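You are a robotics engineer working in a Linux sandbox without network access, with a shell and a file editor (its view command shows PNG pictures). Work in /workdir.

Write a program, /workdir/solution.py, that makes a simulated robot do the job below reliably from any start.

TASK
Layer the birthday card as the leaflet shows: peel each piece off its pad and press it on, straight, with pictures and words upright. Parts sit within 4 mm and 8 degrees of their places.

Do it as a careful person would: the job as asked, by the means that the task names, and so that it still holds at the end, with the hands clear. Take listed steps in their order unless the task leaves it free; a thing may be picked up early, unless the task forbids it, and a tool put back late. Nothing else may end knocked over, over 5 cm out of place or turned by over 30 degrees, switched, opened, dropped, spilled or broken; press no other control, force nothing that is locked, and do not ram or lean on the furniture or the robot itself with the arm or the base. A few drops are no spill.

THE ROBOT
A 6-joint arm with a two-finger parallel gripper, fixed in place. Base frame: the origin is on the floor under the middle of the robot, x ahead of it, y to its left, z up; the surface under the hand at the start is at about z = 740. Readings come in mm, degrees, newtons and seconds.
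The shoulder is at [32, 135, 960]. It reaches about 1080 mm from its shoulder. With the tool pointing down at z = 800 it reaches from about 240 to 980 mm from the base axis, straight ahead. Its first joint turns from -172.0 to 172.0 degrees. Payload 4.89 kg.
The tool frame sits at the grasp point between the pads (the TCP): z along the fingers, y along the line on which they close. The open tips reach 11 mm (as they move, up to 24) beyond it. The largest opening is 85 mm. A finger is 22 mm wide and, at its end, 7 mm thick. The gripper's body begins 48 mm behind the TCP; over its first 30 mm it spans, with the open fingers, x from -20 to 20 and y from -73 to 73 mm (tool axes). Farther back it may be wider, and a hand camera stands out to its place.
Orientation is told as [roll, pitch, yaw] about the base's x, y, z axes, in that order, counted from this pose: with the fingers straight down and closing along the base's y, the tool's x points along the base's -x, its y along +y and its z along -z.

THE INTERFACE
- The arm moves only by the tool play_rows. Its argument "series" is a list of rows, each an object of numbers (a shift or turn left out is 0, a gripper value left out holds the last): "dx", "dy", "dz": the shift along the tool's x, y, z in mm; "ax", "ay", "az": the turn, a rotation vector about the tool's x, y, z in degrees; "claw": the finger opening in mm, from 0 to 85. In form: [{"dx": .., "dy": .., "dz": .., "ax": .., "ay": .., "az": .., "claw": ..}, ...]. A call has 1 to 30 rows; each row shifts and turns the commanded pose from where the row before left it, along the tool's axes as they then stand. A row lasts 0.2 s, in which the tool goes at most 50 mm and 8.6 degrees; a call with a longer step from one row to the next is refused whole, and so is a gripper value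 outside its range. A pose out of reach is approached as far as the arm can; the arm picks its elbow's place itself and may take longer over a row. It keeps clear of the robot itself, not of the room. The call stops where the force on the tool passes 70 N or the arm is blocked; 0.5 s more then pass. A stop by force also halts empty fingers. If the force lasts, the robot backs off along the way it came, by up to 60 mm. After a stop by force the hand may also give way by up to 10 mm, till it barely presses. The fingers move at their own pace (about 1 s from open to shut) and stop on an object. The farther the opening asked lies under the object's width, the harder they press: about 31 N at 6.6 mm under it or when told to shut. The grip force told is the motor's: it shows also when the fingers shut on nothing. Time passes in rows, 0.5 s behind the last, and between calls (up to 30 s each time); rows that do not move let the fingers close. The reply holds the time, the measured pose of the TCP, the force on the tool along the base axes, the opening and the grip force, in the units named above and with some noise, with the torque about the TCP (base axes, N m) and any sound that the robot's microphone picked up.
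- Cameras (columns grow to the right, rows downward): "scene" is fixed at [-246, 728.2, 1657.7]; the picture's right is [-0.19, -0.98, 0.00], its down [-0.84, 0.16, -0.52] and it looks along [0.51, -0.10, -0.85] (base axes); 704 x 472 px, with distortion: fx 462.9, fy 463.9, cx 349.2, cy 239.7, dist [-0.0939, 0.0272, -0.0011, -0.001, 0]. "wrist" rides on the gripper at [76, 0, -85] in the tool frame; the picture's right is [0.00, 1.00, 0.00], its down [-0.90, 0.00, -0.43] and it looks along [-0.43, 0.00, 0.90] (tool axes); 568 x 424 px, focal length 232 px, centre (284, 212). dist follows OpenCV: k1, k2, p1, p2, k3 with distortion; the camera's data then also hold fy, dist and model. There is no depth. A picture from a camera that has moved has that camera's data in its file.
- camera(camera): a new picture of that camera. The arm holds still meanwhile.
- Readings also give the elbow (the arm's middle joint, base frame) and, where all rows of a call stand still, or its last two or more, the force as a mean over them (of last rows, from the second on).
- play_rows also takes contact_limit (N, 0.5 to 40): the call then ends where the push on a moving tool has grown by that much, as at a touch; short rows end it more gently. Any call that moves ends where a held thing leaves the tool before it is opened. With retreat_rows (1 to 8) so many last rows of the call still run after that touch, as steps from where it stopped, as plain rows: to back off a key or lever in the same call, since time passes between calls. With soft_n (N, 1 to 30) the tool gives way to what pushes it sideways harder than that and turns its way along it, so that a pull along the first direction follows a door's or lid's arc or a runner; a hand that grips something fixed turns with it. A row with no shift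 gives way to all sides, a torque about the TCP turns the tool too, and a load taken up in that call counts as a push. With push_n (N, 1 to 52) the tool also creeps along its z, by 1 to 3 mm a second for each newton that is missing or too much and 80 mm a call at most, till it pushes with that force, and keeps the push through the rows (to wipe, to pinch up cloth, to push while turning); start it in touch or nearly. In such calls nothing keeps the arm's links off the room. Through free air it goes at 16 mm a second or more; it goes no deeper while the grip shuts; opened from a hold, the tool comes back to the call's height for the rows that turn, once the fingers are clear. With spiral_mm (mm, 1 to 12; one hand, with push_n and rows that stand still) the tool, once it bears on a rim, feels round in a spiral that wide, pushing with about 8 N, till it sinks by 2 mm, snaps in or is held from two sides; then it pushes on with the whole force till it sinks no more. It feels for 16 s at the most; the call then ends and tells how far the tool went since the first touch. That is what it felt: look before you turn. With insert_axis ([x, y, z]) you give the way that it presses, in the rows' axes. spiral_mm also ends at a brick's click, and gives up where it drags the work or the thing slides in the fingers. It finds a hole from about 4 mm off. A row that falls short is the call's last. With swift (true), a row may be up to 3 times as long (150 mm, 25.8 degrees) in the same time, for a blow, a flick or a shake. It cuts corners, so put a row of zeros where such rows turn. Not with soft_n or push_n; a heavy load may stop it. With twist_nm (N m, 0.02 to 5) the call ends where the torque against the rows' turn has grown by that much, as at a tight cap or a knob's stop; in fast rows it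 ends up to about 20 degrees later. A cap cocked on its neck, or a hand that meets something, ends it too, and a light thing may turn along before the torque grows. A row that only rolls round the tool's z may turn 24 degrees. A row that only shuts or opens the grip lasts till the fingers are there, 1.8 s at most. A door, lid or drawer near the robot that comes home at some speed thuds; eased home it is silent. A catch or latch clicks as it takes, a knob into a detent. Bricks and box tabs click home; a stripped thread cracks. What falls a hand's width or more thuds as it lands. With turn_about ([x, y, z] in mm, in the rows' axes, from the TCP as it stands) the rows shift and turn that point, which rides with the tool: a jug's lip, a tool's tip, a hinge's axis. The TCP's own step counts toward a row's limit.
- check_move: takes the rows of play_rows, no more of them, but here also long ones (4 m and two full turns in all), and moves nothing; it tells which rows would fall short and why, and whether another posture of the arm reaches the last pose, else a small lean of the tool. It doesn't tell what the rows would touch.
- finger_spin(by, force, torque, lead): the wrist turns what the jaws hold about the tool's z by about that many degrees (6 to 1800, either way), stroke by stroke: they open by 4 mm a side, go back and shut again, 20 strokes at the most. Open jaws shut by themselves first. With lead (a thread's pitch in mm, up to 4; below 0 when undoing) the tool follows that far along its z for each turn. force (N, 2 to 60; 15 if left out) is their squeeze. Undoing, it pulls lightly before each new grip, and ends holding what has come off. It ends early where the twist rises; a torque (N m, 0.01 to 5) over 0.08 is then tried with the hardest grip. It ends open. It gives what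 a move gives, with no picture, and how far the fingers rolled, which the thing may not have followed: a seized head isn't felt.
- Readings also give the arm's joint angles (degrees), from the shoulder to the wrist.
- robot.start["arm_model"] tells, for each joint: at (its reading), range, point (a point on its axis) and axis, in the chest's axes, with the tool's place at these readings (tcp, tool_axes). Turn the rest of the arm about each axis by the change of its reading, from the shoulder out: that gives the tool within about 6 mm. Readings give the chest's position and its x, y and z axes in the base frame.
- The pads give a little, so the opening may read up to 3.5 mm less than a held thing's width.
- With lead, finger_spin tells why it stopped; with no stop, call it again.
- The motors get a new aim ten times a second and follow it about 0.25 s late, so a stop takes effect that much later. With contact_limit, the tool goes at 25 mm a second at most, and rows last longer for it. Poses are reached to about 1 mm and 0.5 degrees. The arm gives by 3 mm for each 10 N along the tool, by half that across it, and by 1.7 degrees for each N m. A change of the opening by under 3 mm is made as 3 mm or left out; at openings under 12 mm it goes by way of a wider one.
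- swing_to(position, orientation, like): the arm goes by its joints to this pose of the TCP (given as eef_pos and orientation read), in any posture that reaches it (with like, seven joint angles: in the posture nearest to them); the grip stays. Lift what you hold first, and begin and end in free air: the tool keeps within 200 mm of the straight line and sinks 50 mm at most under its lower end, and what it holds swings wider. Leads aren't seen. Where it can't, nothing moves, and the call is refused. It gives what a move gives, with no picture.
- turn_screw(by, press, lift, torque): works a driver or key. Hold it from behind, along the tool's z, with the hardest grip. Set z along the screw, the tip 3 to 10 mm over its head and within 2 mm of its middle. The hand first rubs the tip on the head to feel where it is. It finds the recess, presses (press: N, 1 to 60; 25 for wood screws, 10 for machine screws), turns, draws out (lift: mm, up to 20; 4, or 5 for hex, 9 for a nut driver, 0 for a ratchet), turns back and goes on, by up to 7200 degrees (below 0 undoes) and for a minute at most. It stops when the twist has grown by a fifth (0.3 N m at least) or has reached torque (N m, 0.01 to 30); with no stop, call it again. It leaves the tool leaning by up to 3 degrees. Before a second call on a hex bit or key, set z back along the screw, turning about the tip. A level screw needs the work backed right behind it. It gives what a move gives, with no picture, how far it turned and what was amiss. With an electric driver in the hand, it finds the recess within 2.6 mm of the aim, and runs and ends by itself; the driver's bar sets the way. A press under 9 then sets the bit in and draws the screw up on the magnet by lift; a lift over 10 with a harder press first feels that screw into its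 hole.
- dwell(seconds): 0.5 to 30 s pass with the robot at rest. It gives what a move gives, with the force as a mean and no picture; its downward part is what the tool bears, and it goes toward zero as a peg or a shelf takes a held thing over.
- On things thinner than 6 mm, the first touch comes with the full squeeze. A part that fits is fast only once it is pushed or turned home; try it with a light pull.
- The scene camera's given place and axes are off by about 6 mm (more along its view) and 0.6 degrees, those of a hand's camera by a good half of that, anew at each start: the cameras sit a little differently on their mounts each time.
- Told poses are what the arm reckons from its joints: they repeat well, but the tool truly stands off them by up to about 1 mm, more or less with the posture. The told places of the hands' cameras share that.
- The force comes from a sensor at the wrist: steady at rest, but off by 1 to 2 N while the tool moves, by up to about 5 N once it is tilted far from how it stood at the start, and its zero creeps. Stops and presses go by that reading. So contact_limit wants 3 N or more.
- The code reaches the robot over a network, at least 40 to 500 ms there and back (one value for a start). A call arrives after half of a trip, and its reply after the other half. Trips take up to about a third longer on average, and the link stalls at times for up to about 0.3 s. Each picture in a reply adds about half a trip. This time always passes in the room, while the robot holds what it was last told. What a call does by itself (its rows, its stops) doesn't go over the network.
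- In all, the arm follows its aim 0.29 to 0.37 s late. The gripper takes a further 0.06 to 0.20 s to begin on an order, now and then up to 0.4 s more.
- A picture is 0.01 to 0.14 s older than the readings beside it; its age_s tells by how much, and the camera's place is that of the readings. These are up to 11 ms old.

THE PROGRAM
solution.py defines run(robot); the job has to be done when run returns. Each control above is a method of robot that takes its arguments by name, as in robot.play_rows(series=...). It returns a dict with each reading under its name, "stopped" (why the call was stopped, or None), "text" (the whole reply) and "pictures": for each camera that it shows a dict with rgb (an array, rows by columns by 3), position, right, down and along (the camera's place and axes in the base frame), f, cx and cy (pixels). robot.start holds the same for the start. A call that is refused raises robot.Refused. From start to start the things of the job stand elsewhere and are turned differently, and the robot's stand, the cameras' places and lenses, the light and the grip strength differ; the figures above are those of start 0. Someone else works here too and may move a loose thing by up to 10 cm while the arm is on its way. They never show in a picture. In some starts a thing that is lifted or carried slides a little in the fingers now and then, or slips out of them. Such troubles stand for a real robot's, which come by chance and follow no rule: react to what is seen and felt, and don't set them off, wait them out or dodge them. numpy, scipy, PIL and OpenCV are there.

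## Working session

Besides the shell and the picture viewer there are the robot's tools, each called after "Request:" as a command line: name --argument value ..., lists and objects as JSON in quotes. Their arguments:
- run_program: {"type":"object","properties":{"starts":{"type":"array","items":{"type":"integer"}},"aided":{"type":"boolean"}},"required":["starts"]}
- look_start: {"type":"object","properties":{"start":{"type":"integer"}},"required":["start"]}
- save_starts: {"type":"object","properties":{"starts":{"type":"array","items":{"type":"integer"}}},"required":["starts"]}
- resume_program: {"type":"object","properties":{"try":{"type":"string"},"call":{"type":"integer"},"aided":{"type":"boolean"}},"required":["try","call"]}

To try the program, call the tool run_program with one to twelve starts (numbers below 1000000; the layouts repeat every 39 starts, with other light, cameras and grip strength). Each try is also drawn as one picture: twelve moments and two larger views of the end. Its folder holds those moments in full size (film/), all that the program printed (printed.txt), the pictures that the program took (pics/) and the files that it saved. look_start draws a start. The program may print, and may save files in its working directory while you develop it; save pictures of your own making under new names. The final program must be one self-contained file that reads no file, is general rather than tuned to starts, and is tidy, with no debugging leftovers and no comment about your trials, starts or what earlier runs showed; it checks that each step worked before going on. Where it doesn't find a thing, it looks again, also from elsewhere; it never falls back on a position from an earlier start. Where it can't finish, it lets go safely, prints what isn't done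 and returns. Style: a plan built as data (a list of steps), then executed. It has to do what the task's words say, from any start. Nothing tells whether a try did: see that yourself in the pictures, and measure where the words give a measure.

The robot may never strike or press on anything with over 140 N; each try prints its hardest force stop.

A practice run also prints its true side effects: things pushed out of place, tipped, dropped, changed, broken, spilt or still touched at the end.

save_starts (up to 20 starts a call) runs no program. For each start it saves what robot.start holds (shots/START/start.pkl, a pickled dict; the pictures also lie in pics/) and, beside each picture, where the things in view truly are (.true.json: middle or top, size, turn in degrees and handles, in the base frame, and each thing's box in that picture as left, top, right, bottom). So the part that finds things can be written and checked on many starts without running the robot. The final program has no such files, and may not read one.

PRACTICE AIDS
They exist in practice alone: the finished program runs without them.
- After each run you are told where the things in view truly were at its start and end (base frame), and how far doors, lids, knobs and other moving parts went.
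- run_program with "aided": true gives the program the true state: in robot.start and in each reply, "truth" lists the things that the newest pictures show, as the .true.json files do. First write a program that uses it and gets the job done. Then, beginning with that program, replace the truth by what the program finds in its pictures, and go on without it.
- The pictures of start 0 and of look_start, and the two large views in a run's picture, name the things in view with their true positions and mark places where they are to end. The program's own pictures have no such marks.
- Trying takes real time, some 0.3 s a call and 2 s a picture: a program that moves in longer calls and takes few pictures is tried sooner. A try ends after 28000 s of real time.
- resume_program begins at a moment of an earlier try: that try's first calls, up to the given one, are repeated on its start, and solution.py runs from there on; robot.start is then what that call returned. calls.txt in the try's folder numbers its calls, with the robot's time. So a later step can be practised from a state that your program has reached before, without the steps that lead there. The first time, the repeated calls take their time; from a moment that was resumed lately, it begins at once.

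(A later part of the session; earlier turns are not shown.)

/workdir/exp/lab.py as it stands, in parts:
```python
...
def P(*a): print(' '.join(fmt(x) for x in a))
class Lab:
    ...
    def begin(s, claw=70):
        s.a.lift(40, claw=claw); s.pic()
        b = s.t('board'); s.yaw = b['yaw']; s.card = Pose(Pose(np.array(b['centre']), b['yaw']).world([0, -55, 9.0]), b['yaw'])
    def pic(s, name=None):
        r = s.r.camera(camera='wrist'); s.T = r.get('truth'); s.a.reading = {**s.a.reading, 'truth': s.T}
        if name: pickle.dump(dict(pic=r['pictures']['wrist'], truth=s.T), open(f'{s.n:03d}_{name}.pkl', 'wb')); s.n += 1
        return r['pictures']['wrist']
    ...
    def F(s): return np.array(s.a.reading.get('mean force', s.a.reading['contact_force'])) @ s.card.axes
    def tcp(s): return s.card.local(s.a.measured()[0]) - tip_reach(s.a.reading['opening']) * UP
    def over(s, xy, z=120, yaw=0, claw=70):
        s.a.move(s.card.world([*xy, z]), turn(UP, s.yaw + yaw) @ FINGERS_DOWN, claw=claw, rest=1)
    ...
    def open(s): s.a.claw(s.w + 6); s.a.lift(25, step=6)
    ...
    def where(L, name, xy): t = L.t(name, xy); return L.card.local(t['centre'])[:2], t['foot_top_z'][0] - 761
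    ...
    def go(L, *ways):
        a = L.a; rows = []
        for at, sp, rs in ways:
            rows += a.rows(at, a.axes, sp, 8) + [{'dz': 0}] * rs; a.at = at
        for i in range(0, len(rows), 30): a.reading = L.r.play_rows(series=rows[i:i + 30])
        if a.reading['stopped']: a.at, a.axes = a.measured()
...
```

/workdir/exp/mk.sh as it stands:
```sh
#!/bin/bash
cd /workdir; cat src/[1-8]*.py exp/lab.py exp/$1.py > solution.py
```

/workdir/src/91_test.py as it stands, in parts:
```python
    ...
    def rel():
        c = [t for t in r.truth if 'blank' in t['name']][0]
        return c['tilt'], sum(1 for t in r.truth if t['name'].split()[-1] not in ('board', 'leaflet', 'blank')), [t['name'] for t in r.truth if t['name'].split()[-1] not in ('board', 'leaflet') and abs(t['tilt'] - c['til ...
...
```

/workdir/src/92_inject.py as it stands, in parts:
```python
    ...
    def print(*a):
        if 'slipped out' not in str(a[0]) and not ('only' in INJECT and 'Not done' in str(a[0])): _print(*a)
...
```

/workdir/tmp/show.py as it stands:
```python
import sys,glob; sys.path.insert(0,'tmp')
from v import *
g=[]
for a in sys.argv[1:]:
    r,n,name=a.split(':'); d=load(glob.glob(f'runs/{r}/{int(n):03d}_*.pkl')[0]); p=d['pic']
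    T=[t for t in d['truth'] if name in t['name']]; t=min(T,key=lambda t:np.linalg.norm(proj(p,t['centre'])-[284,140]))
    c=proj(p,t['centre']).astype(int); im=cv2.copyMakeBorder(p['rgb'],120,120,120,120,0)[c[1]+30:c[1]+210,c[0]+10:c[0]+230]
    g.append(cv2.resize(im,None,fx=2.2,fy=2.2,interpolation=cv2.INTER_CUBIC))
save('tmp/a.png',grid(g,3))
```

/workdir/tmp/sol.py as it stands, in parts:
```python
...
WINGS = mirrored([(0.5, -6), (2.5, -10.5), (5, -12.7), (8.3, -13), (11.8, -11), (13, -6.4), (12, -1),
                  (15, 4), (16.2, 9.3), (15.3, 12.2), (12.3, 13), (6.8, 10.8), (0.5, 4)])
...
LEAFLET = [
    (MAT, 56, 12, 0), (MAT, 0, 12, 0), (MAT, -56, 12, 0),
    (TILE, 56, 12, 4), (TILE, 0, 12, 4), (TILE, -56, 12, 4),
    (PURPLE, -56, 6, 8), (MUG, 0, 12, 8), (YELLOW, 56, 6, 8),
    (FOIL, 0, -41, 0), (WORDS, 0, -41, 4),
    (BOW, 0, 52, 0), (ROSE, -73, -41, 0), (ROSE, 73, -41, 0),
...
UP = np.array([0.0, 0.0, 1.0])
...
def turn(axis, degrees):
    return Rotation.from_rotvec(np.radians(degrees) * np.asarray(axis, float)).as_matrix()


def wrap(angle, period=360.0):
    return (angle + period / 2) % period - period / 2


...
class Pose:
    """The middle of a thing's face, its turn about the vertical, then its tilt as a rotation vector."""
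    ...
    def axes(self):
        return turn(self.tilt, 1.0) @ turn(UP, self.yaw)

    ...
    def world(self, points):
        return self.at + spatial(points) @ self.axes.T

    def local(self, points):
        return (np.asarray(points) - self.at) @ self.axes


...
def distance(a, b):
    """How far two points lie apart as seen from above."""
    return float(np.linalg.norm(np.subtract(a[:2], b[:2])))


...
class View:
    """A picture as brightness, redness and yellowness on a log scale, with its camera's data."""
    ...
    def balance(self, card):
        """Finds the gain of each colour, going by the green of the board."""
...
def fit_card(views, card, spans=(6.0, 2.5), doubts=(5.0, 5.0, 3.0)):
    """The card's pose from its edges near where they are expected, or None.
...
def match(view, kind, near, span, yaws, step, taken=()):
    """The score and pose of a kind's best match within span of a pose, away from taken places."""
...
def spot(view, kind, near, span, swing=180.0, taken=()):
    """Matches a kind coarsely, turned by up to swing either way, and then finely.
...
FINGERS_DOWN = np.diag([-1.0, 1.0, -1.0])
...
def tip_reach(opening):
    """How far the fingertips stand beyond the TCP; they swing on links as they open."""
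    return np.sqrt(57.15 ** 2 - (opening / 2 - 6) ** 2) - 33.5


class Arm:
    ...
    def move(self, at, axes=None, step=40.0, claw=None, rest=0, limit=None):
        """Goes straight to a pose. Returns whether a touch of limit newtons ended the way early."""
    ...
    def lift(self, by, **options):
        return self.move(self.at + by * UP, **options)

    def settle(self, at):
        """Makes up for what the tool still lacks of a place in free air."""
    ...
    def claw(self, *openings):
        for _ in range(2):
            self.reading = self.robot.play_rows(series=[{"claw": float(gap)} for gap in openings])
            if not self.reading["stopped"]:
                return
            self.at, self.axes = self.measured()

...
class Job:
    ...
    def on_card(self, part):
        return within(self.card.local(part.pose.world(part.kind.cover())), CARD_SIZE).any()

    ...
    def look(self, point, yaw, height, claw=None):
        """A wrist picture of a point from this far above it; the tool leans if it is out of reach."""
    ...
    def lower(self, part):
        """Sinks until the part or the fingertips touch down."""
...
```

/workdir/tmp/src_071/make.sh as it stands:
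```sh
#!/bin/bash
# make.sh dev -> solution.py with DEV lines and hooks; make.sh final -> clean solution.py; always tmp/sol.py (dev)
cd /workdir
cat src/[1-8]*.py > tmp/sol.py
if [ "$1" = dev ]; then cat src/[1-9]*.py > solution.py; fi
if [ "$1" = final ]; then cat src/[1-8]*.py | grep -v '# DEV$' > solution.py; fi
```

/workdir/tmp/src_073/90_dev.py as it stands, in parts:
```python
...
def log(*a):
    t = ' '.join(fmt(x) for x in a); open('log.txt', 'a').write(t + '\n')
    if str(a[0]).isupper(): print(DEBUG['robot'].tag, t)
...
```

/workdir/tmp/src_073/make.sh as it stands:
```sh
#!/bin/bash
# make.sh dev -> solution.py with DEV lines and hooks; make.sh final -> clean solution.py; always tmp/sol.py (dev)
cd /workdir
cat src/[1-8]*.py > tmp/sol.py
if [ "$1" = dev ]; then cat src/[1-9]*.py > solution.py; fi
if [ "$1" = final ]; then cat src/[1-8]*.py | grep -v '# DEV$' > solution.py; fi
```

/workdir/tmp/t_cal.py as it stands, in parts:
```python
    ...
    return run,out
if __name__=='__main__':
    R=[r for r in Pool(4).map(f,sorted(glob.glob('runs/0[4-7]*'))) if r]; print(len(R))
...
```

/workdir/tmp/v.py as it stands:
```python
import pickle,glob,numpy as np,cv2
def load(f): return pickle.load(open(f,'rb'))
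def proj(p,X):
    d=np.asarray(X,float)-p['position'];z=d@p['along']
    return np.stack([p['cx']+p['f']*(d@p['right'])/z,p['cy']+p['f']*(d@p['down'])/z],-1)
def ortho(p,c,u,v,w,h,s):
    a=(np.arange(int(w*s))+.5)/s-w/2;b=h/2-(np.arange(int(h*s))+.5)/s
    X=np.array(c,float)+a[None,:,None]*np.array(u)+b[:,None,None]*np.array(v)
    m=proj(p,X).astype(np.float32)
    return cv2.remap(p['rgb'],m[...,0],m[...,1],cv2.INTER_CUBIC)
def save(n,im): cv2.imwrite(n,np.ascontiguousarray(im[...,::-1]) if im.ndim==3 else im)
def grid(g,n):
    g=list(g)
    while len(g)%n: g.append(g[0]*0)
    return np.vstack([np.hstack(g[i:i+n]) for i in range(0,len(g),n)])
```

```bash
cd /workdir && cat > exp/e30.py <<'E'
def run(robot):
    L = Lab(robot); a = L.a; L.begin()
    for xy in ((0, 12), (56, 12)):
        L.over((0, 0), 150); L.pic()
        t = L.t('floral', xy); at = np.r_[t['centre'][:2], 761.3 + 1.0 + tip_reach(56)]; R = turn(UP, t['yaw']) @ FINGERS_DOWN
        a.move(at + 30 * UP, R, claw=62, rest=2); a.move(at + 8 * UP, step=8); a.move(at, step=2.5, rest=1); a.settle(at); a.claw(59, 53)
        a.lift(5, step=2, rest=1); P(xy, L.rel('blank'), L.F())
        if L.t('blank')['foot_top_z'][1] > 762: break
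        a.move(at, step=2, rest=1); a.claw(62); a.lift(30, step=5)
    else: return
    a.lift(150, step=15, rest=1)
    a.move(a.at, turn(L.card.axes[:, 0], 75) @ a.axes, rest=8); L.pic(); P('tilt', L.on_card())
E
exp/mk.sh e30; python3 tmp/show.py 073_start54:39:purple 073_start54:42:purple 073_start54:43:purple; grep -A40 "^fail" runs/073_start54/log.txt | grep -v '^card\|^stop' | cut -c1-150;  grep -A1 "locate_6" runs/073_start54/log.txt | cut -c1-150
```

```text
fail it doesn't lie in its place
-- locate_6 the purple butterfly for (-56, 6) 379.1 cpu 24.5
locate pic 43 0.66 vs place [-0.09 3.9 0.00] -1.5 vs truth [0.42 2.5 3.2] -1.5 tilt 0
-- push_clear_6 the purple butterfly for (-56, 6) 383.8 cpu 24.7
-- turn_up_6 the purple butterfly for (-56, 6) 383.8 cpu 24.7
-- retrieve_6 the purple butterfly for (-56, 6) 383.8 cpu 24.7
hold [0.33 [0.00 0.00 19.2] 26 38.0] tilt 0.00
grip 25.9 17.4
loose [0.00 1.0 0.00] [0.26 -0.03 -0.00]
strip
locate pic 47 0.75 vs place [232.0 80.7 -5.0] 0.00 vs truth [-0.15 2.2 3.2] -0.10 tilt 0
-- inspect_1 the floral mat for (0, 12) 436.4 cpu 26.0
check pic 48 0.78 vs place [0.50 0.50 0.00] 0.00 vs truth [0.47 0.90 3.2] -0.09 tilt 0
-- press_1 the floral mat for (0, 12) 439.8 cpu 26.4
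-- confirm_1 the floral mat for (0, 12) 439.8 cpu 26.4
check pic 49 0.77 vs place [0.50 0.50 0.00] 0.00 vs truth [0.71 1.2 3.2] -0.10 tilt 0
-- inspect_2 the floral mat for (-56, 12) 442.3 cpu 26.7
check pic 50 0.81 vs place [0.50 1.0 0.00] 0.00 vs truth [0.48 0.85 3.2] -0.08 tilt 0
-- press_2 the floral mat for (-56, 12) 444.8 cpu 27.0
-- confirm_2 the floral mat for (-56, 12) 444.8 cpu 27.0
check pic 51 0.81 vs place [0.50 1.00 0.00] 0.00 vs truth [0.48 0.84 3.2] -0.09 tilt 0
-- inspect_4 the dandelion tile for (0, 12) 447.3 cpu 27.4
check pic 52 0.88 vs place [-0.00 0.50 0.00] 0.00 vs truth [0.42 0.92 3.2] -0.09 tilt 0
-- press_4 the dandelion tile for (0, 12) 449.8 cpu 27.7
press -0.00 6.2 30.4
pressed pic 53 0.72 vs place [-0.31 0.61 0.00] 0.03 vs truth [-0.08 1.4 3.2] -0.09 tilt 0
-- confirm_4 the dandelion tile for (0, 12) 462.5 cpu 27.9
check pic 54 0.88 vs place [0.00 0.50 0.00] 0.00 vs truth [0.16 1.4 3.2] -0.07 tilt 0
-- inspect_5 the dandelion tile for (-56, 12) 464.8 cpu 28.2
-- locate_6 the purple butterfly for (-56, 6) 346.3 cpu 24.0
locate pic 39 0.74 vs place [231.5 79.3 -5.0] 0.00 vs truth [0.33 1.3 3.2] -0.07 tilt 0
--
-- locate_6 the purple butterfly for (-56, 6) 379.1 cpu 24.5
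locate pic 43 0.66 vs place [-0.09 3.9 0.00] -1.5 vs truth [0.42 2.5 3.2] -1.5 tilt 0
--
-- locate_6 the purple butterfly for (-56, 6) 482.7 cpu 29.1
locate pic 58 0.75 vs place [232.6 79.6 -5.0] 0.04 vs truth [-0.15 1.7 3.2] -0.10 tilt 0
```

Request:
resume_program --try "073_start52" --call 406 --aided true

```text
start 52: the program ran to its end; ended at 738 s after 25 calls; force stops 0; side effects: none; picture: runs/074_start52/film.png
truly, at the start (base frame, mm): floral mat middle [145.0, 718.0, 766.0], turned -45.0 degrees; dandelion tile middle [216.0, 788.0, 766.0], turned -45.0 degrees; floral mat middle [87.0, 776.0, 766.0], turned -45.0 degrees; dandelion tile middle [158.0, 846.0, 766.0], turned -45.0 degrees; floral mat middle [29.0, 834.0, 766.0], turned -45.0 degrees; dandelion tile middle [100.0, 904.0, 766.0], turned -45.0 degrees; mug topper middle [519.0, 484.0, 766.0], turned -45.0 degrees; purple butterfly topper middle [463.0, 541.0, 766.0], turned -45.0 degrees; yellow butterfly topper middle [576.0, 428.0, 766.0], turned -45.0 degrees; champagne foil strip middle [329.0, 760.0, 766.0], turned -45.0 degrees; sentiment strip middle [435.0, 654.0, 766.0], turned -45.0 degrees; paper rose middle [392.0, 470.0, 769.0], turned -45.0 degrees; paper rose middle [435.0, 428.0, 769.0], turned -45.0 degrees; resin bow middle [491.0, 371.0, 768.0], turned -45.0 degrees
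truly, at the end (base frame, mm): floral mat middle [327.0, 574.0, 763.0], turned -45.0 degrees; dandelion tile middle [327.0, 575.0, 767.0], turned -45.0 degrees; floral mat middle [286.0, 613.0, 763.0], turned -45.0 degrees; dandelion tile middle [287.0, 612.0, 767.0], turned -45.0 degrees; floral mat middle [248.0, 653.0, 763.0], turned -45.0 degrees; dandelion tile middle [248.0, 653.0, 767.0], turned -45.0 degrees; mug topper middle [287.0, 612.0, 771.0], turned -45.0 degrees; purple butterfly topper middle [243.0, 648.0, 771.0], turned -45.0 degrees; yellow butterfly topper middle [324.0, 569.0, 771.0], turned -45.0 degrees; champagne foil strip middle [249.0, 575.0, 763.0], turned -45.0 degrees; sentiment strip middle [248.0, 576.0, 767.0], turned -45.0 degrees; paper rose middle [196.0, 627.0, 765.0], turned -46.0 degrees; paper rose middle [301.0, 524.0, 765.0], turned -44.0 degrees; resin bow middle [314.0, 641.0, 765.0], turned -45.0 degrees; penciled card blank middle [279.0, 605.0, 760.0], turned -45.0 degrees; card making board middle [318.0, 643.0, 752.0], turned -45.0 degrees
[0 12] blank(-1 -0 z-2 y0 t0) [0.35 0.49 4.1]
[56 12] blank(-1 1 z-2 y0 t0) [0.14 -0.57 -0.80]
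```

Request:
resume_program --try "073_start53" --call 423 --aided true

```text
start 53: the program ran to its end; ended at 756 s after 25 calls; force stops 0; side effects: bc card tipped; bc mat0 is still touched; picture: runs/075_start53/film.png
truly, at the start (base frame, mm): floral mat middle [145.0, 788.0, 766.0], turned -45.0 degrees; dandelion tile middle [216.0, 859.0, 766.0], turned -45.0 degrees; floral mat middle [87.0, 846.0, 766.0], turned -45.0 degrees; dandelion tile middle [158.0, 917.0, 766.0], turned -45.0 degrees; floral mat middle [29.0, 904.0, 766.0], turned -45.0 degrees; dandelion tile middle [100.0, 975.0, 766.0], turned -45.0 degrees; mug topper middle [519.0, 555.0, 766.0], turned -45.0 degrees; purple butterfly topper middle [463.0, 612.0, 766.0], turned -45.0 degrees; yellow butterfly topper middle [576.0, 499.0, 766.0], turned -45.0 degrees; champagne foil strip middle [329.0, 831.0, 766.0], turned -45.0 degrees; sentiment strip middle [435.0, 725.0, 766.0], turned -45.0 degrees; paper rose middle [392.0, 541.0, 769.0], turned -45.0 degrees; paper rose middle [435.0, 499.0, 769.0], turned -45.0 degrees; resin bow middle [491.0, 442.0, 768.0], turned -45.0 degrees; penciled card blank middle [279.0, 675.0, 760.0], turned -45.0 degrees; card making board middle [318.0, 714.0, 752.0], turned -45.0 degrees
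truly, at the end (base frame, mm): floral mat middle [340.0, 658.0, 932.0], turned -45.0 degrees; dandelion tile middle [338.0, 655.0, 933.0], turned -45.0 degrees; floral mat middle [301.0, 697.0, 931.0], turned -45.0 degrees; dandelion tile middle [298.0, 694.0, 932.0], turned -45.0 degrees; floral mat middle [261.0, 736.0, 931.0], turned -45.0 degrees; dandelion tile middle [258.0, 733.0, 932.0], turned -45.0 degrees; mug topper middle [295.0, 692.0, 934.0], turned -45.0 degrees; purple butterfly topper middle [254.0, 730.0, 929.0], turned -45.0 degrees; yellow butterfly topper middle [334.0, 651.0, 928.0], turned -45.0 degrees; champagne foil strip middle [291.0, 688.0, 880.0], turned -45.0 degrees; sentiment strip middle [289.0, 684.0, 882.0], turned -45.0 degrees; paper rose middle [238.0, 736.0, 881.0], turned -44.0 degrees; paper rose middle [341.0, 634.0, 881.0], turned -45.0 degrees; resin bow middle [307.0, 703.0, 970.0], turned -45.0 degrees; penciled card blank middle [300.0, 697.0, 919.0], turned -45.0 degrees; card making board middle [318.0, 714.0, 752.0], turned -45.0 degrees
[0 12] blank(0 -0 z-2 y0 t0) [1.1 0.07 1.9]
[56 12] blank(0 -0 z3 y0 t0) [0.07 0.21 -1.5]
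tilt [[floral 57 75] [dandel 58 75] [floral 12 75] [dandel 13 75] [floral 57 75] [dandel 57 75] [mug to 17 75] [purple 57 75] [yellow 58 75] [champa 41 75] [sentim 41 75] [paper  83 75] [paper  84 75] [resin  52 75] [pencil 0 75]]
```

View /workdir/tmp/a.png

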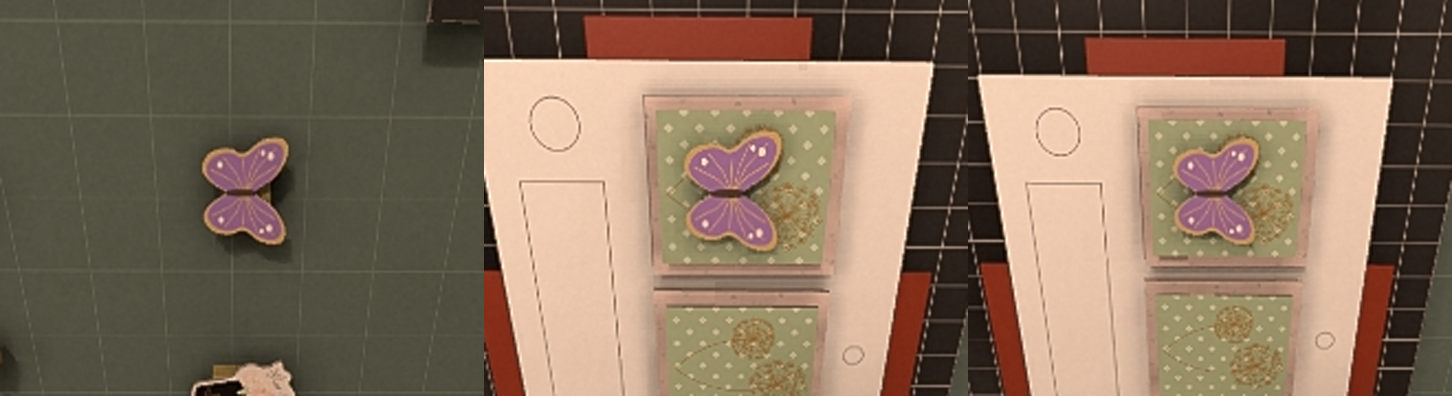

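```bash
cd /workdir && cat > exp/e31.py <<'E'
def run(robot):
    L = Lab(robot); a = L.a; L.begin()
    L.over((0, 0), 150); L.pic()
    t = L.t('foil', (0, -41)); at = np.r_[t['centre'][:2], 761.3 + 1.2 + tip_reach(26)]; R = turn(UP, t['yaw']) @ FINGERS_DOWN
    a.move(at + 30 * UP, R, claw=32, rest=2); a.move(at + 8 * UP, step=8); a.move(at, step=2.5, rest=1); a.settle(at); a.claw(29, 23)
    for k in range(6):
        a.lift(5, step=1.5, rest=2); P(k, L.rel('blank'), L.F())
        if L.t('blank')['foot_top_z'][1] > 762: break
        a.move(at - 2 * UP, step=1.5, rest=3); a.move(at)
    else: return
    a.lift(150, step=15, rest=1)
    a.move(a.at, turn(L.card.axes[:, 0], 75) @ a.axes, rest=8); L.pic(); P('tilt', L.on_card())
E
exp/mk.sh e31
```

```text
(no output)
```

Request:
resume_program --try "073_start52" --call 406 --aided true

```text
start 52: the program ran to its end; ended at 740 s after 26 calls; force stops 0; side effects: bc foil is still touched; picture: runs/076_start52/film.png
truly, at the start (base frame, mm): floral mat middle [145.0, 718.0, 766.0], turned -45.0 degrees; dandelion tile middle [216.0, 788.0, 766.0], turned -45.0 degrees; floral mat middle [87.0, 776.0, 766.0], turned -45.0 degrees; dandelion tile middle [158.0, 846.0, 766.0], turned -45.0 degrees; floral mat middle [29.0, 834.0, 766.0], turned -45.0 degrees; dandelion tile middle [100.0, 904.0, 766.0], turned -45.0 degrees; mug topper middle [519.0, 484.0, 766.0], turned -45.0 degrees; purple butterfly topper middle [463.0, 541.0, 766.0], turned -45.0 degrees; yellow butterfly topper middle [576.0, 428.0, 766.0], turned -45.0 degrees; champagne foil strip middle [329.0, 760.0, 766.0], turned -45.0 degrees; sentiment strip middle [435.0, 654.0, 766.0], turned -45.0 degrees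; paper rose middle [392.0, 470.0, 769.0], turned -45.0 degrees; paper rose middle [435.0, 428.0, 769.0], turned -45.0 degrees; resin bow middle [491.0, 371.0, 768.0], turned -45.0 degrees
truly, at the end (base frame, mm): floral mat middle [326.0, 573.0, 763.0], turned -46.0 degrees; floral mat middle [286.0, 612.0, 763.0], turned -45.0 degrees; dandelion tile middle [287.0, 612.0, 767.0], turned -45.0 degrees; floral mat middle [248.0, 653.0, 763.0], turned -45.0 degrees; dandelion tile middle [248.0, 653.0, 767.0], turned -45.0 degrees; mug topper middle [287.0, 612.0, 771.0], turned -45.0 degrees; purple butterfly topper middle [243.0, 648.0, 771.0], turned -45.0 degrees; champagne foil strip middle [250.0, 575.0, 763.0], turned -45.0 degrees; sentiment strip middle [249.0, 576.0, 767.0], turned -45.0 degrees; paper rose middle [196.0, 627.0, 765.0], turned -46.0 degrees; paper rose middle [301.0, 523.0, 765.0], turned -44.0 degrees; resin bow middle [314.0, 641.0, 765.0], turned -45.0 degrees; penciled card blank middle [279.0, 604.0, 760.0], turned -45.0 degrees; card making board middle [318.0, 644.0, 752.0], turned -45.0 degrees; birthday card leaflet middle [544.0, 820.0, 873.0], turned -43.0 degrees
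0 blank(-1 1 z-2 y0 t0) [0.01 -0.23 -0.50]
1 blank(-1 1 z-2 y0 t0) [0.20 -0.23 -0.49]
2 blank(-1 1 z-2 y0 t0) [0.25 -0.75 -0.56]
3 blank(0 -0 z-2 y0 t0) [0.13 -0.30 -0.51]
4 blank(0 -0 z-2 y0 t0) [0.16 -0.61 -0.47]
5 blank(0 -0 z-2 y0 t0) [0.21 -0.59 -0.64]
```

```bash
cd /workdir && cat > tmp/t_err.py <<'E'
import glob,re,collections,numpy as np,sys
S=collections.defaultdict(list)
for f in sorted(glob.glob('runs/06[089]*/log.txt')+glob.glob('runs/07*/log.txt')):
    k=None
    for l in open(f):
        if l.startswith('-- ') and ' the ' in l: k=l.split(' the ')[1].split(' for')[0]; st=l.split()[1].rsplit('_',1)[0]
        m=re.match(r'(check|locate) pic (\d+) (\S+) vs place \[(.*?)\] (\S+) vs truth \[(.*?)\] (\S+) tilt 0',l)
        if m and st in('confirm','locate') and float(m[3])>.5:
            e=[float(x) for x in m[6].split()[:2]]
            if np.hypot(*e)<6: S[m[1],k].append((*e,f[5:-8]+':'+m[2]))
for k,v in sorted(S.items()):
    e=np.array([x[:2] for x in v]); w=sorted(v,key=lambda x:-np.hypot(*x[:2]))[:2]
    print(k,len(v),e.mean(0).round(1),e.std(0).round(1),w)
E
python3 tmp/t_err.py
```

```text
('check', 'bow') 29 [-0.3 -0.2] [0.7 0.7] [(-2.1, 0.57, '060_start9:68'), (-1.7, 0.56, '072_start49:88')]
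('check', 'dandelion tile') 237 [0.1 0. ] [0.7 0.7] [(-1.3, 1.9, '072_start49:31'), (-1.9, 1.3, '072_start49:36')]
('check', 'floral mat') 262 [ 0.2 -0. ] [0.8 0.7] [(-1.9, -1.1, '068_start18:178'), (1.7, 1.3, '070_start35:13')]
('check', 'foil strip') 47 [0.1 0. ] [0.7 0.7] [(1.8, 0.5, '068_start24:206'), (1.5, 0.88, '068_start13:320')]
('check', 'mug') 71 [ 0.2 -0.1] [0.7 0.6] [(-1.6, -1.3, '068_start18:171'), (0.84, -1.6, '068_start5:232')]
('check', 'purple butterfly') 62 [0.  0.4] [0.7 0.7] [(-1.4, 1.3, '072_start49:53'), (0.82, 1.5, '072_start108:106')]
('check', 'rose') 54 [0.1 0. ] [0.6 0.8] [(-0.31, 1.7, '072_start49:119'), (0.98, 1.4, '073_start54:93')]
('check', 'sentiment strip') 40 [0.2 0.2] [0.6 0.7] [(1.5, -1.3, '068_start5:188'), (1.1, 1.2, '068_start13:216')]
('check', 'yellow butterfly') 76 [0.4 0.4] [0.8 0.7] [(-0.82, 2.1, '060_start9:53'), (1.6, 1.3, '068_start13:178')]
('locate', 'bow') 52 [0.2 0. ] [1.  0.9] [(3.9, 0.02, '068_start13:256'), (2.7, 0.57, '068_start13:255')]
('locate', 'dandelion tile') 151 [0.  0.1] [0.8 0.8] [(2.2, 0.74, '068_start24:55'), (-2.2, -0.49, '068_start18:112')]
('locate', 'floral mat') 149 [-0.1 -0. ] [0.8 0.7] [(-2.1, -0.49, '068_start18:10'), (-1.9, -0.74, '068_start18:105')]
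('locate', 'foil strip') 53 [ 0.2 -0.1] [0.8 0.6] [(2.3, 0.69, '068_start24:173'), (-2.0, 0.6, '060_start9:54')]
('locate', 'mug') 46 [ 0.2 -0.2] [0.8 0.8] [(1.8, 0.61, '073_start50:48'), (0.26, 1.8, '073_start51:44')]
('locate', 'purple butterfly') 49 [0.  0.3] [0.7 0.8] [(0.42, 2.5, '073_start54:43'), (-1.6, 1.3, '060_start9:39')]
('locate', 'rose') 100 [-0.1 -0. ] [0.7 0.8] [(-1.9, 1.4, '060_start9:74'), (-1.5, 1.2, '072_start49:122')]
('locate', 'sentiment strip') 55 [0.1 0. ] [0.7 0.7] [(-1.7, 1.6, '060_start9:59'), (1.6, -0.41, '068_start24:207')]
('locate', 'yellow butterfly') 43 [0.1 0.3] [0.8 0.7] [(1.9, 0.32, '073_start50:53'), (-1.1, 1.5, '060_start9:49')]
```

```bash
cd /workdir && cat > exp/e32.py <<'E'
def run(robot):
    L = Lab(robot); a = L.a; L.begin()
    L.look((0, 0)); L.over((0, 0), 60, claw=5)
    def follows(name, xy, half, z, way):
        c = L.where('blank', (0, 0))[0]; p = L.where(name, xy)[0]
        W = lambda y, z: L.card.world([p[0], y, z + .5 + tip_reach(5)]); y = p[1] - way * (half + 9.5 + 2.5)
        L.go((W(y, 24), 20, 1), (W(y, z + 1.3), 5, 1), (W(y + way * 6, z + 1.3), .7, 3)); c2 = L.where('blank', (0, 0))[0]; f = L.F()
        L.go((W(y, z + 1.3), 3, 0), (W(y, 24), 8, 1))
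        P(name, xy, way, 'card', c, c2, 'piece', p, L.where(name, xy)[0], f)
    follows('dandelion', (-56, 12), 24, 4, -1)
    follows('sentiment', (0, -41), 9.5, 4, 1)
    follows('dandelion', (56, 12), 24, 4, -1)
    follows('mug', (0, 12), 19.5, 8, 1)
    follows('dandelion', (-56, 12), 24, 4, -1)
E
exp/mk.sh e32
```

```text
(no output)
```

Request:
resume_program --try "073_start52" --call 406 --aided true

```text
start 52: the program ran to its end; ended at 740 s after 15 calls; force stops 0; side effects: none; picture: runs/077_start52/film.png
truly, at the start (base frame, mm): floral mat middle [145.0, 718.0, 766.0], turned -45.0 degrees; dandelion tile middle [216.0, 788.0, 766.0], turned -45.0 degrees; floral mat middle [87.0, 776.0, 766.0], turned -45.0 degrees; dandelion tile middle [158.0, 846.0, 766.0], turned -45.0 degrees; floral mat middle [29.0, 834.0, 766.0], turned -45.0 degrees; dandelion tile middle [100.0, 904.0, 766.0], turned -45.0 degrees; mug topper middle [519.0, 484.0, 766.0], turned -45.0 degrees; purple butterfly topper middle [463.0, 541.0, 766.0], turned -45.0 degrees; yellow butterfly topper middle [576.0, 428.0, 766.0], turned -45.0 degrees; champagne foil strip middle [329.0, 760.0, 766.0], turned -45.0 degrees; sentiment strip middle [435.0, 654.0, 766.0], turned -45.0 degrees; paper rose middle [392.0, 470.0, 769.0], turned -45.0 degrees; paper rose middle [435.0, 428.0, 769.0], turned -45.0 degrees; resin bow middle [491.0, 371.0, 768.0], turned -45.0 degrees
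truly, at the end (base frame, mm): floral mat middle [326.0, 574.0, 763.0], turned -45.0 degrees; dandelion tile middle [326.0, 574.0, 767.0], turned -45.0 degrees; floral mat middle [287.0, 613.0, 763.0], turned -45.0 degrees; dandelion tile middle [288.0, 613.0, 767.0], turned -45.0 degrees; floral mat middle [245.0, 649.0, 763.0], turned -45.0 degrees; dandelion tile middle [244.0, 649.0, 767.0], turned -45.0 degrees; mug topper middle [288.0, 613.0, 771.0], turned -45.0 degrees; purple butterfly topper middle [239.0, 645.0, 771.0], turned -45.0 degrees; yellow butterfly topper middle [323.0, 569.0, 771.0], turned -45.0 degrees; champagne foil strip middle [252.0, 578.0, 763.0], turned -45.0 degrees; sentiment strip middle [252.0, 579.0, 767.0], turned -45.0 degrees; paper rose middle [196.0, 627.0, 765.0], turned -46.0 degrees; paper rose middle [301.0, 524.0, 765.0], turned -44.0 degrees; resin bow middle [314.0, 641.0, 765.0], turned -45.0 degrees; card making board middle [318.0, 643.0, 752.0], turned -45.0 degrees; penciled card blank middle [279.0, 605.0, 760.0], turned -45.0 degrees
dandelion [-56 12] -1 card [-0.71 0.55] [-0.71 0.55] piece [-56.6 12.6] [-57.3 9.0] [0.29 0.06 0.15]
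sentiment [0 -41] 1 card [-0.71 0.55] [-0.71 0.55] piece [-2.1 -40.5] [-1.4 -36.9] [-0.01 -0.97 0.30]
dandelion [56 12] -1 card [-0.71 0.55] [-0.71 0.55] piece [54.4 13.3] [54.4 11.9] [-0.30 1.8 0.30]
mug [0 12] 1 card [-0.71 0.55] [-0.71 0.55] piece [-0.00 11.2] [-0.71 13.3] [0.47 -2.2 2.6]
dandelion [-56 12] -1 card [-0.71 0.55] [0.00 -0.15] piece [-56.6 8.3] [-56.6 6.9] [0.25 1.5 2.1]
```

```bash
cd /workdir; cat > exp/e33.py <<'E'
def run(robot):
    L = Lab(robot); a = L.a; L.begin()
    L.look((0, 0)); L.over((0, 0), 60, claw=5)
    def curve(name, xy, half, z, way):
        p = L.where(name, xy)[0]
        W = lambda y, z: L.card.world([p[0], y, z + .5 + tip_reach(5)]); y = p[1] - way * (half + 9.5 + 3)
        L.go((W(y, 24), 20, 1), (W(y, z + 1.5), 5, 4)); f0 = L.F(); out = []
        for i in range(16):
            L.go((W(y + way * (1.5 + .45 * i), z + 1.5), 1, 3))
            out.append('%.1f:%.1f/%.1f(%.0f,%.0f)' % (way * (L.tcp()[1] - y), -way * (L.F() - f0)[1], (L.F() - f0)[2], way * (L.where(name, xy)[0] - p)[1], way * L.where('blank', (0, 0))[0][1]))
        L.go((W(y, z + 1.5), 3, 0), (W(y, 24), 8, 1))
        P(name, xy, way, *out)
    curve('floral', (-56, 12), 28, 0, -1)
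    curve('floral', (56, 12), 28, 0, -1)
    curve('foil', (0, -41), 13, 0, 1)
E
exp/mk.sh e33; grep -v '^card\|^stop' runs/073_start52/log.txt | grep -A4 "lower_2\|press_2\|lower_5\|press_5\|lower_6\|press_6" | cut -c1-130
```

```text
-- lower_2 the floral mat for (-56, 12) 163.3 cpu 19.4
lower [0.57 0.12 0.09]
-- release_2 the floral mat for (-56, 12) 168.5 cpu 19.4
laid pic 21 0.84 vs place [0.00 0.00 0.00] 0.00 vs truth [0.19 -0.13 3.7] -0.02 tilt 0
-- inspect_2 the floral mat for (-56, 12) 171.8 cpu 19.5
-- press_2 the floral mat for (-56, 12) 171.8 cpu 19.5
press -0.20 6.4 30.4
pressed pic 22 0.72 vs place [0.41 0.31 0.00] 0.12 vs truth [0.69 0.37 3.7] -0.02 tilt 0
-- confirm_2 the floral mat for (-56, 12) 183.2 cpu 19.7
check pic 23 0.83 vs place [0.00 0.00 0.00] 0.00 vs truth [0.27 0.02 3.7] -0.14 tilt 0
--
-- lower_5 the dandelion tile for (-56, 12) 298.4 cpu 23.6
lower [0.54 0.29 -0.00]
-- release_5 the dandelion tile for (-56, 12) 303.3 cpu 23.6
laid pic 36 0.80 vs place [0.00 0.50 0.00] 0.00 vs truth [0.76 -0.24 3.7] -0.01 tilt 0
-- inspect_5 the dandelion tile for (-56, 12) 306.6 cpu 23.8
-- press_5 the dandelion tile for (-56, 12) 306.6 cpu 23.8
press -0.00 6.2 30.4
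pressed pic 37 0.73 vs place [-0.28 0.30 0.00] 0.00 vs truth [0.26 -0.24 3.7] -0.01 tilt 0
-- confirm_5 the dandelion tile for (-56, 12) 317.5 cpu 24.0
check pic 38 0.88 vs place [-0.00 0.50 0.00] 0.00 vs truth [0.56 -0.28 3.7] -0.08 tilt 0
--
-- lower_6 the purple butterfly for (-56, 6) 339.6 cpu 24.6
lower [-0.23 0.28 -0.08]
-- release_6 the purple butterfly for (-56, 6) 345.5 cpu 24.6
laid pic 41 0.67 vs place [-0.50 -0.50 0.00] 0.00 vs truth [0.25 -0.09 3.7] 0.06 tilt 0
-- inspect_6 the purple butterfly for (-56, 6) 348.7 cpu 24.7
-- press_6 the purple butterfly for (-56, 6) 348.7 cpu 24.7
press -0.00 6.2 31.2
pressed pic 42 0.54 vs place [-0.42 -0.49 0.00] -1.3 vs truth [-0.25 -0.09 3.7] -1.4 tilt 0
-- confirm_6 the purple butterfly for (-56, 6) 359.1 cpu 24.8
check pic 43 0.69 vs place [-0.00 -0.50 0.00] -1.5 vs truth [0.50 -0.06 3.7] -1.5 tilt 0
```

Request:
resume_program --try "073_start52" --call 406 --aided true

```text
start 52: the program ran to its end; ended at 802 s after 59 calls; force stops 0; side effects: none; picture: runs/078_start52/film.png
truly, at the start (base frame, mm): floral mat middle [145.0, 718.0, 766.0], turned -45.0 degrees; dandelion tile middle [216.0, 788.0, 766.0], turned -45.0 degrees; floral mat middle [87.0, 776.0, 766.0], turned -45.0 degrees; dandelion tile middle [158.0, 846.0, 766.0], turned -45.0 degrees; floral mat middle [29.0, 834.0, 766.0], turned -45.0 degrees; dandelion tile middle [100.0, 904.0, 766.0], turned -45.0 degrees; mug topper middle [519.0, 484.0, 766.0], turned -45.0 degrees; purple butterfly topper middle [463.0, 541.0, 766.0], turned -45.0 degrees; yellow butterfly topper middle [576.0, 428.0, 766.0], turned -45.0 degrees; champagne foil strip middle [329.0, 760.0, 766.0], turned -45.0 degrees; sentiment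 strip middle [435.0, 654.0, 766.0], turned -45.0 degrees; paper rose middle [392.0, 470.0, 769.0], turned -45.0 degrees; paper rose middle [435.0, 428.0, 769.0], turned -45.0 degrees; resin bow middle [491.0, 371.0, 768.0], turned -45.0 degrees
truly, at the end (base frame, mm): floral mat middle [326.0, 573.0, 763.0], turned -45.0 degrees; dandelion tile middle [326.0, 573.0, 767.0], turned -45.0 degrees; floral mat middle [287.0, 613.0, 763.0], turned -45.0 degrees; dandelion tile middle [288.0, 613.0, 767.0], turned -45.0 degrees; floral mat middle [249.0, 653.0, 763.0], turned -45.0 degrees; dandelion tile middle [249.0, 653.0, 767.0], turned -45.0 degrees; mug topper middle [288.0, 613.0, 771.0], turned -45.0 degrees; purple butterfly topper middle [244.0, 649.0, 771.0], turned -45.0 degrees; yellow butterfly topper middle [323.0, 568.0, 771.0], turned -45.0 degrees; champagne foil strip middle [255.0, 580.0, 763.0], turned -45.0 degrees; sentiment strip middle [255.0, 582.0, 767.0], turned -45.0 degrees; paper rose middle [197.0, 628.0, 765.0], turned -46.0 degrees; resin bow middle [315.0, 642.0, 765.0], turned -45.0 degrees; penciled card blank middle [280.0, 605.0, 760.0], turned -45.0 degrees; card making board middle [318.0, 643.0, 752.0], turned -45.0 degrees; birthday card leaflet middle [544.0, 820.0, 873.0], turned -43.0 degrees
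floral [-56 12] -1 1.5:0.6/0.1(-0,0) 1.5:0.8/0.1(1,0) 1.9:2.0/1.7(-0,-1) 1.8:2.5/2.2(-0,-1) 3.0:2.8/0.8(1,-1) 3.0:2.7/0.6(1,0) 3.2:2.9/1.9(1,0) 3.7:3.0/2.2(1,0) 3.7:2.9/2.1(1,0) 4.3:3.0/2.0(1,0) 4.3:2.8/2.0(1,0) 4.8:2.8/2.1(1,0) 5.4:2.9/2.0(1,0) 5.4:2.8/2.0(1,0) 6.2:2.9/2.1(1,0) 6.3:2.8/2.1(1,0)
floral [56 12] -1 1.1:0.3/-0.1(-0,-1) 1.1:0.4/0.1(-0,-1) 2.0:0.6/-0.2(-0,0) 2.0:0.7/-0.1(-0,0) 2.0:0.6/-0.2(-0,0) 2.4:1.3/-0.4(1,0) 2.4:1.4/-0.3(1,0) 3.8:0.4/-0.4(3,0) 3.8:0.5/-0.4(3,0) 4.2:1.5/-0.2(3,0) 4.4:2.2/0.0(3,0) 5.0:2.9/1.6(3,1) 5.1:2.9/1.8(3,1) 5.1:2.9/1.8(3,0) 5.8:3.0/2.1(3,0) 5.9:2.9/2.1(3,0)
foil [0 -41] 1 2.4:2.0/0.1(-1,1) 2.7:1.9/0.2(-1,1) 2.7:-0.3/-0.5(2,1) 3.9:0.6/-0.4(2,1) 3.9:0.7/-0.4(2,1) 4.6:2.2/-0.3(2,1) 4.6:2.1/-0.4(2,1) 4.6:2.1/-0.4(2,1) 5.5:2.3/-0.3(3,1) 5.5:2.2/-0.2(3,1) 6.8:-0.3/-0.8(6,1) 6.7:-0.3/-0.8(6,1) 7.3:1.5/-0.6(6,1) 7.3:1.8/-0.7(6,1) 8.5:-0.2/-1.1(6,1) 8.5:-0.2/-1.0(6,1)
```

```bash
cd /workdir && cat > exp/e34.py <<'E'
def run(robot):
    L = Lab(robot); a = L.a; L.begin()
    L.look((0, 0)); L.over((0, 0), 60, yaw=90, claw=5)
    def curve(name, xy, half, z, way):
        p = L.where(name, xy)[0]
        W = lambda y, z: L.card.world([p[0], y, z + .5 + tip_reach(5)]); y = p[1] - way * (half + 11 + 3)
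        L.go((W(y, 24), 20, 1), (W(y, z + 1.5), 5, 4)); f0 = L.F(); out = []
        for i in range(26):
            L.go((W(y + way * (1.5 + .35 * i), z + 1.5), 1, 3))
            out.append('%.1f:%.1f(%.0f,%.0f)' % (way * (L.tcp()[1] - y), -way * (L.F() - f0)[1], way * (L.where(name, xy)[0] - p)[1], way * L.where('blank', (0, 0))[0][1]))
        L.go((W(y, z + 1.5), 3, 0), (W(y, 24), 8, 1))
        P(name, xy, way, *out)
    curve('floral', (-56, 12), 28, 0, -1)
    curve('floral', (56, 12), 28, 0, -1)
E
exp/mk.sh e34
```

```text
(no output)
```

Request:
resume_program --try "073_start52" --call 406 --aided true

```text
start 52: the program ran to its end; ended at 804 s after 61 calls; force stops 0; side effects: none; picture: runs/079_start52/film.png
truly, at the start (base frame, mm): floral mat middle [145.0, 718.0, 766.0], turned -45.0 degrees; dandelion tile middle [216.0, 788.0, 766.0], turned -45.0 degrees; floral mat middle [87.0, 776.0, 766.0], turned -45.0 degrees; dandelion tile middle [158.0, 846.0, 766.0], turned -45.0 degrees; floral mat middle [29.0, 834.0, 766.0], turned -45.0 degrees; dandelion tile middle [100.0, 904.0, 766.0], turned -45.0 degrees; mug topper middle [519.0, 484.0, 766.0], turned -45.0 degrees; purple butterfly topper middle [463.0, 541.0, 766.0], turned -45.0 degrees; yellow butterfly topper middle [576.0, 428.0, 766.0], turned -45.0 degrees; champagne foil strip middle [329.0, 760.0, 766.0], turned -45.0 degrees; sentiment strip middle [435.0, 654.0, 766.0], turned -45.0 degrees; paper rose middle [392.0, 470.0, 769.0], turned -45.0 degrees; paper rose middle [435.0, 428.0, 769.0], turned -45.0 degrees; resin bow middle [491.0, 371.0, 768.0], turned -45.0 degrees
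truly, at the end (base frame, mm): floral mat middle [324.0, 571.0, 763.0], turned -45.0 degrees; dandelion tile middle [323.0, 571.0, 767.0], turned -45.0 degrees; floral mat middle [287.0, 612.0, 763.0], turned -45.0 degrees; dandelion tile middle [287.0, 612.0, 767.0], turned -46.0 degrees; floral mat middle [244.0, 649.0, 763.0], turned -46.0 degrees; dandelion tile middle [244.0, 649.0, 767.0], turned -46.0 degrees; mug topper middle [287.0, 612.0, 771.0], turned -45.0 degrees; purple butterfly topper middle [239.0, 645.0, 771.0], turned -47.0 degrees; yellow butterfly topper middle [320.0, 566.0, 771.0], turned -45.0 degrees; champagne foil strip middle [249.0, 575.0, 763.0], turned -45.0 degrees; sentiment strip middle [248.0, 576.0, 767.0], turned -46.0 degrees; paper rose middle [197.0, 628.0, 765.0], turned -46.0 degrees; paper rose middle [300.0, 523.0, 765.0], turned -44.0 degrees; resin bow middle [315.0, 641.0, 765.0], turned -46.0 degrees; card making board middle [318.0, 643.0, 752.0], turned -45.0 degrees; penciled card blank middle [279.0, 605.0, 760.0], turned -45.0 degrees
floral [-56 12] -1 1.7:0.2(-0,-1) 1.7:0.3(-0,-1) 2.3:0.3(-0,-1) 2.3:0.3(-0,-1) 2.3:0.3(-0,-1) 3.0:1.0(-0,0) 3.0:0.7(-0,0) 3.3:2.8(-0,-1) 3.3:2.9(-0,-1) 3.5:4.2(1,0) 3.5:4.1(1,0) 3.5:4.1(1,0) 5.8:1.4(3,-1) 5.8:0.5(3,-1) 5.8:0.5(3,-1) 5.8:0.5(3,-1) 6.6:0.6(4,-1) 6.6:0.6(4,-1) 7.1:0.4(4,-1) 7.1:0.3(4,-1) 7.6:0.3(6,-1) 7.6:0.2(6,-1) 7.5:0.3(6,-1) 8.7:0.3(6,-1) 8.7:0.3(6,-1) 8.8:0.3(6,-1)
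floral [56 12] -1 -0.2:0.3(-0,-1) 0.8:0.4(-0,-1) 0.8:0.4(-0,-1) 0.8:0.4(-0,-1) 1.5:0.4(-0,-1) 1.5:0.4(-0,-1) 1.5:0.4(-0,-1) 2.6:0.4(-0,-1) 2.6:0.4(-0,-1) 2.6:0.4(-0,-1) 3.3:1.1(-0,0) 3.3:1.1(-0,0) 3.7:0.7(1,0) 3.8:2.8(1,0) 3.9:2.9(1,0) 3.8:2.9(1,0) 3.8:2.9(1,0) 4.1:4.0(1,0) 4.5:5.4(1,0) 4.5:5.6(1,0) 6.6:0.4(4,-1) 6.6:0.4(4,-1) 6.6:0.5(4,-1) 7.4:0.4(4,-1) 7.4:0.4(4,-1) 7.4:0.4(4,-1)
```

```bash
cd /workdir; sed -i '1s/.*/TILT = False/' src/91_test.py; src/make.sh dev; cat > tmp/t_fly.py <<'E'
import sys; sys.path.insert(0,'tmp')
from sol import *
from v import load,glob
from multiprocessing import Pool
def inset(o,d):
    s=np.roll(o,-1,0)-o; n=s[:,::-1]*[1,-1]/np.linalg.norm(s,axis=1)[:,None]; m=n+np.roll(n,1,0); m/=np.linalg.norm(m,axis=1)[:,None]; return o-d*m
V={'now':WINGS,'s.96':WINGS*.96,'s.92':WINGS*.92,'in.6':inset(WINGS,.6),'in1.1':inset(WINGS,1.1)}
def f(a):
    fn,k,i=a; kind=globals()[k]; d=load(fn)
    if not d['truth']: return
    v=View(d['pic'],True); v.mount=d['mount']; card=Pose(*d['card']); v.balance(card); card=fit_card([v],card)
    T=[t for t in d['truth'] if k.lower() in t['name']]; C=[t for t in d['truth'] if 'blank' in t['name']]
    if not(card and T and C): return
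    true=Pose(np.array(C[0]['centre']),C[0]['yaw']).local(T[0]['centre'])[:2]; _,x,y,l=LEAFLET[i]
    if distance(true,(x,y))>5: return
    out=[]
    for o in V.values():
        s,p=spot(v,replace(kind,outline=o),Pose(card.world([x,y,l+4]),card.yaw),(8,8),20); out.append([s,*(card.local(p.at)[:2]-true),wrap(p.yaw-T[0]['yaw'])])
    return out
if __name__=='__main__':
  for k,i in(('PURPLE',6),('YELLOW',8)):
    R=np.array([r for r in Pool(2).map(f,[(x,k,i) for x in sorted(glob.glob(f'runs/0[67]*/*_confirm_{i}.pkl'))]) if r]); print(k,len(R))
    for j,n in enumerate(V): print(' ',n,'score',R[:,j,0].min().round(2),R[:,j].mean(0).round(2),'sd',R[:,j,1:].std(0).round(2),'max',np.abs(R[:,j,1:]).max(0).round(1))
E
python3 tmp/t_fly.py
```

```text
PURPLE 75
  now score 0.62 [ 0.68 -0.06  0.27 -0.24] sd [0.46 0.49 0.58] max [1.1 1.3 1.6]
  s.96 score 0.69 [ 0.75  0.17  0.41 -0.02] sd [0.5  0.47 0.44] max [1.6 1.5 1.4]
  s.92 score 0.76 [ 0.82  0.03  0.27 -0.24] sd [0.48 0.48 0.55] max [1.3 1.3 1.7]
  in.6 score 0.7 [ 0.75  0.17  0.67 -0.24] sd [0.49 0.46 0.84] max [1.6 1.6 1.7]
  in1.1 score 0.69 [ 0.75  0.11  0.5  -0.37] sd [0.47 0.5  0.78] max [1.3 1.6 1.7]
YELLOW 84
  now score 0.77 [ 0.82 -0.02  0.39 -0.16] sd [0.38 0.51 0.47] max [1.  1.6 1.3]
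  s.96 score 0.84 [ 0.88  0.02  0.24 -0.1 ] sd [0.37 0.51 0.49] max [1.  1.6 1.1]
  s.92 score 0.86 [ 0.88 -0.03  0.12 -0.16] sd [0.39 0.5  0.47] max [1.  1.1 1.1]
  in.6 score 0.84 [ 0.87  0.03  0.32 -0.19] sd [0.37 0.51 0.46] max [1.  1.6 1.6]
  in1.1 score 0.79 [ 0.81 -0.06  0.2  -0.06] sd [0.4  0.49 0.46] max [1.  1.6 1.1]
```

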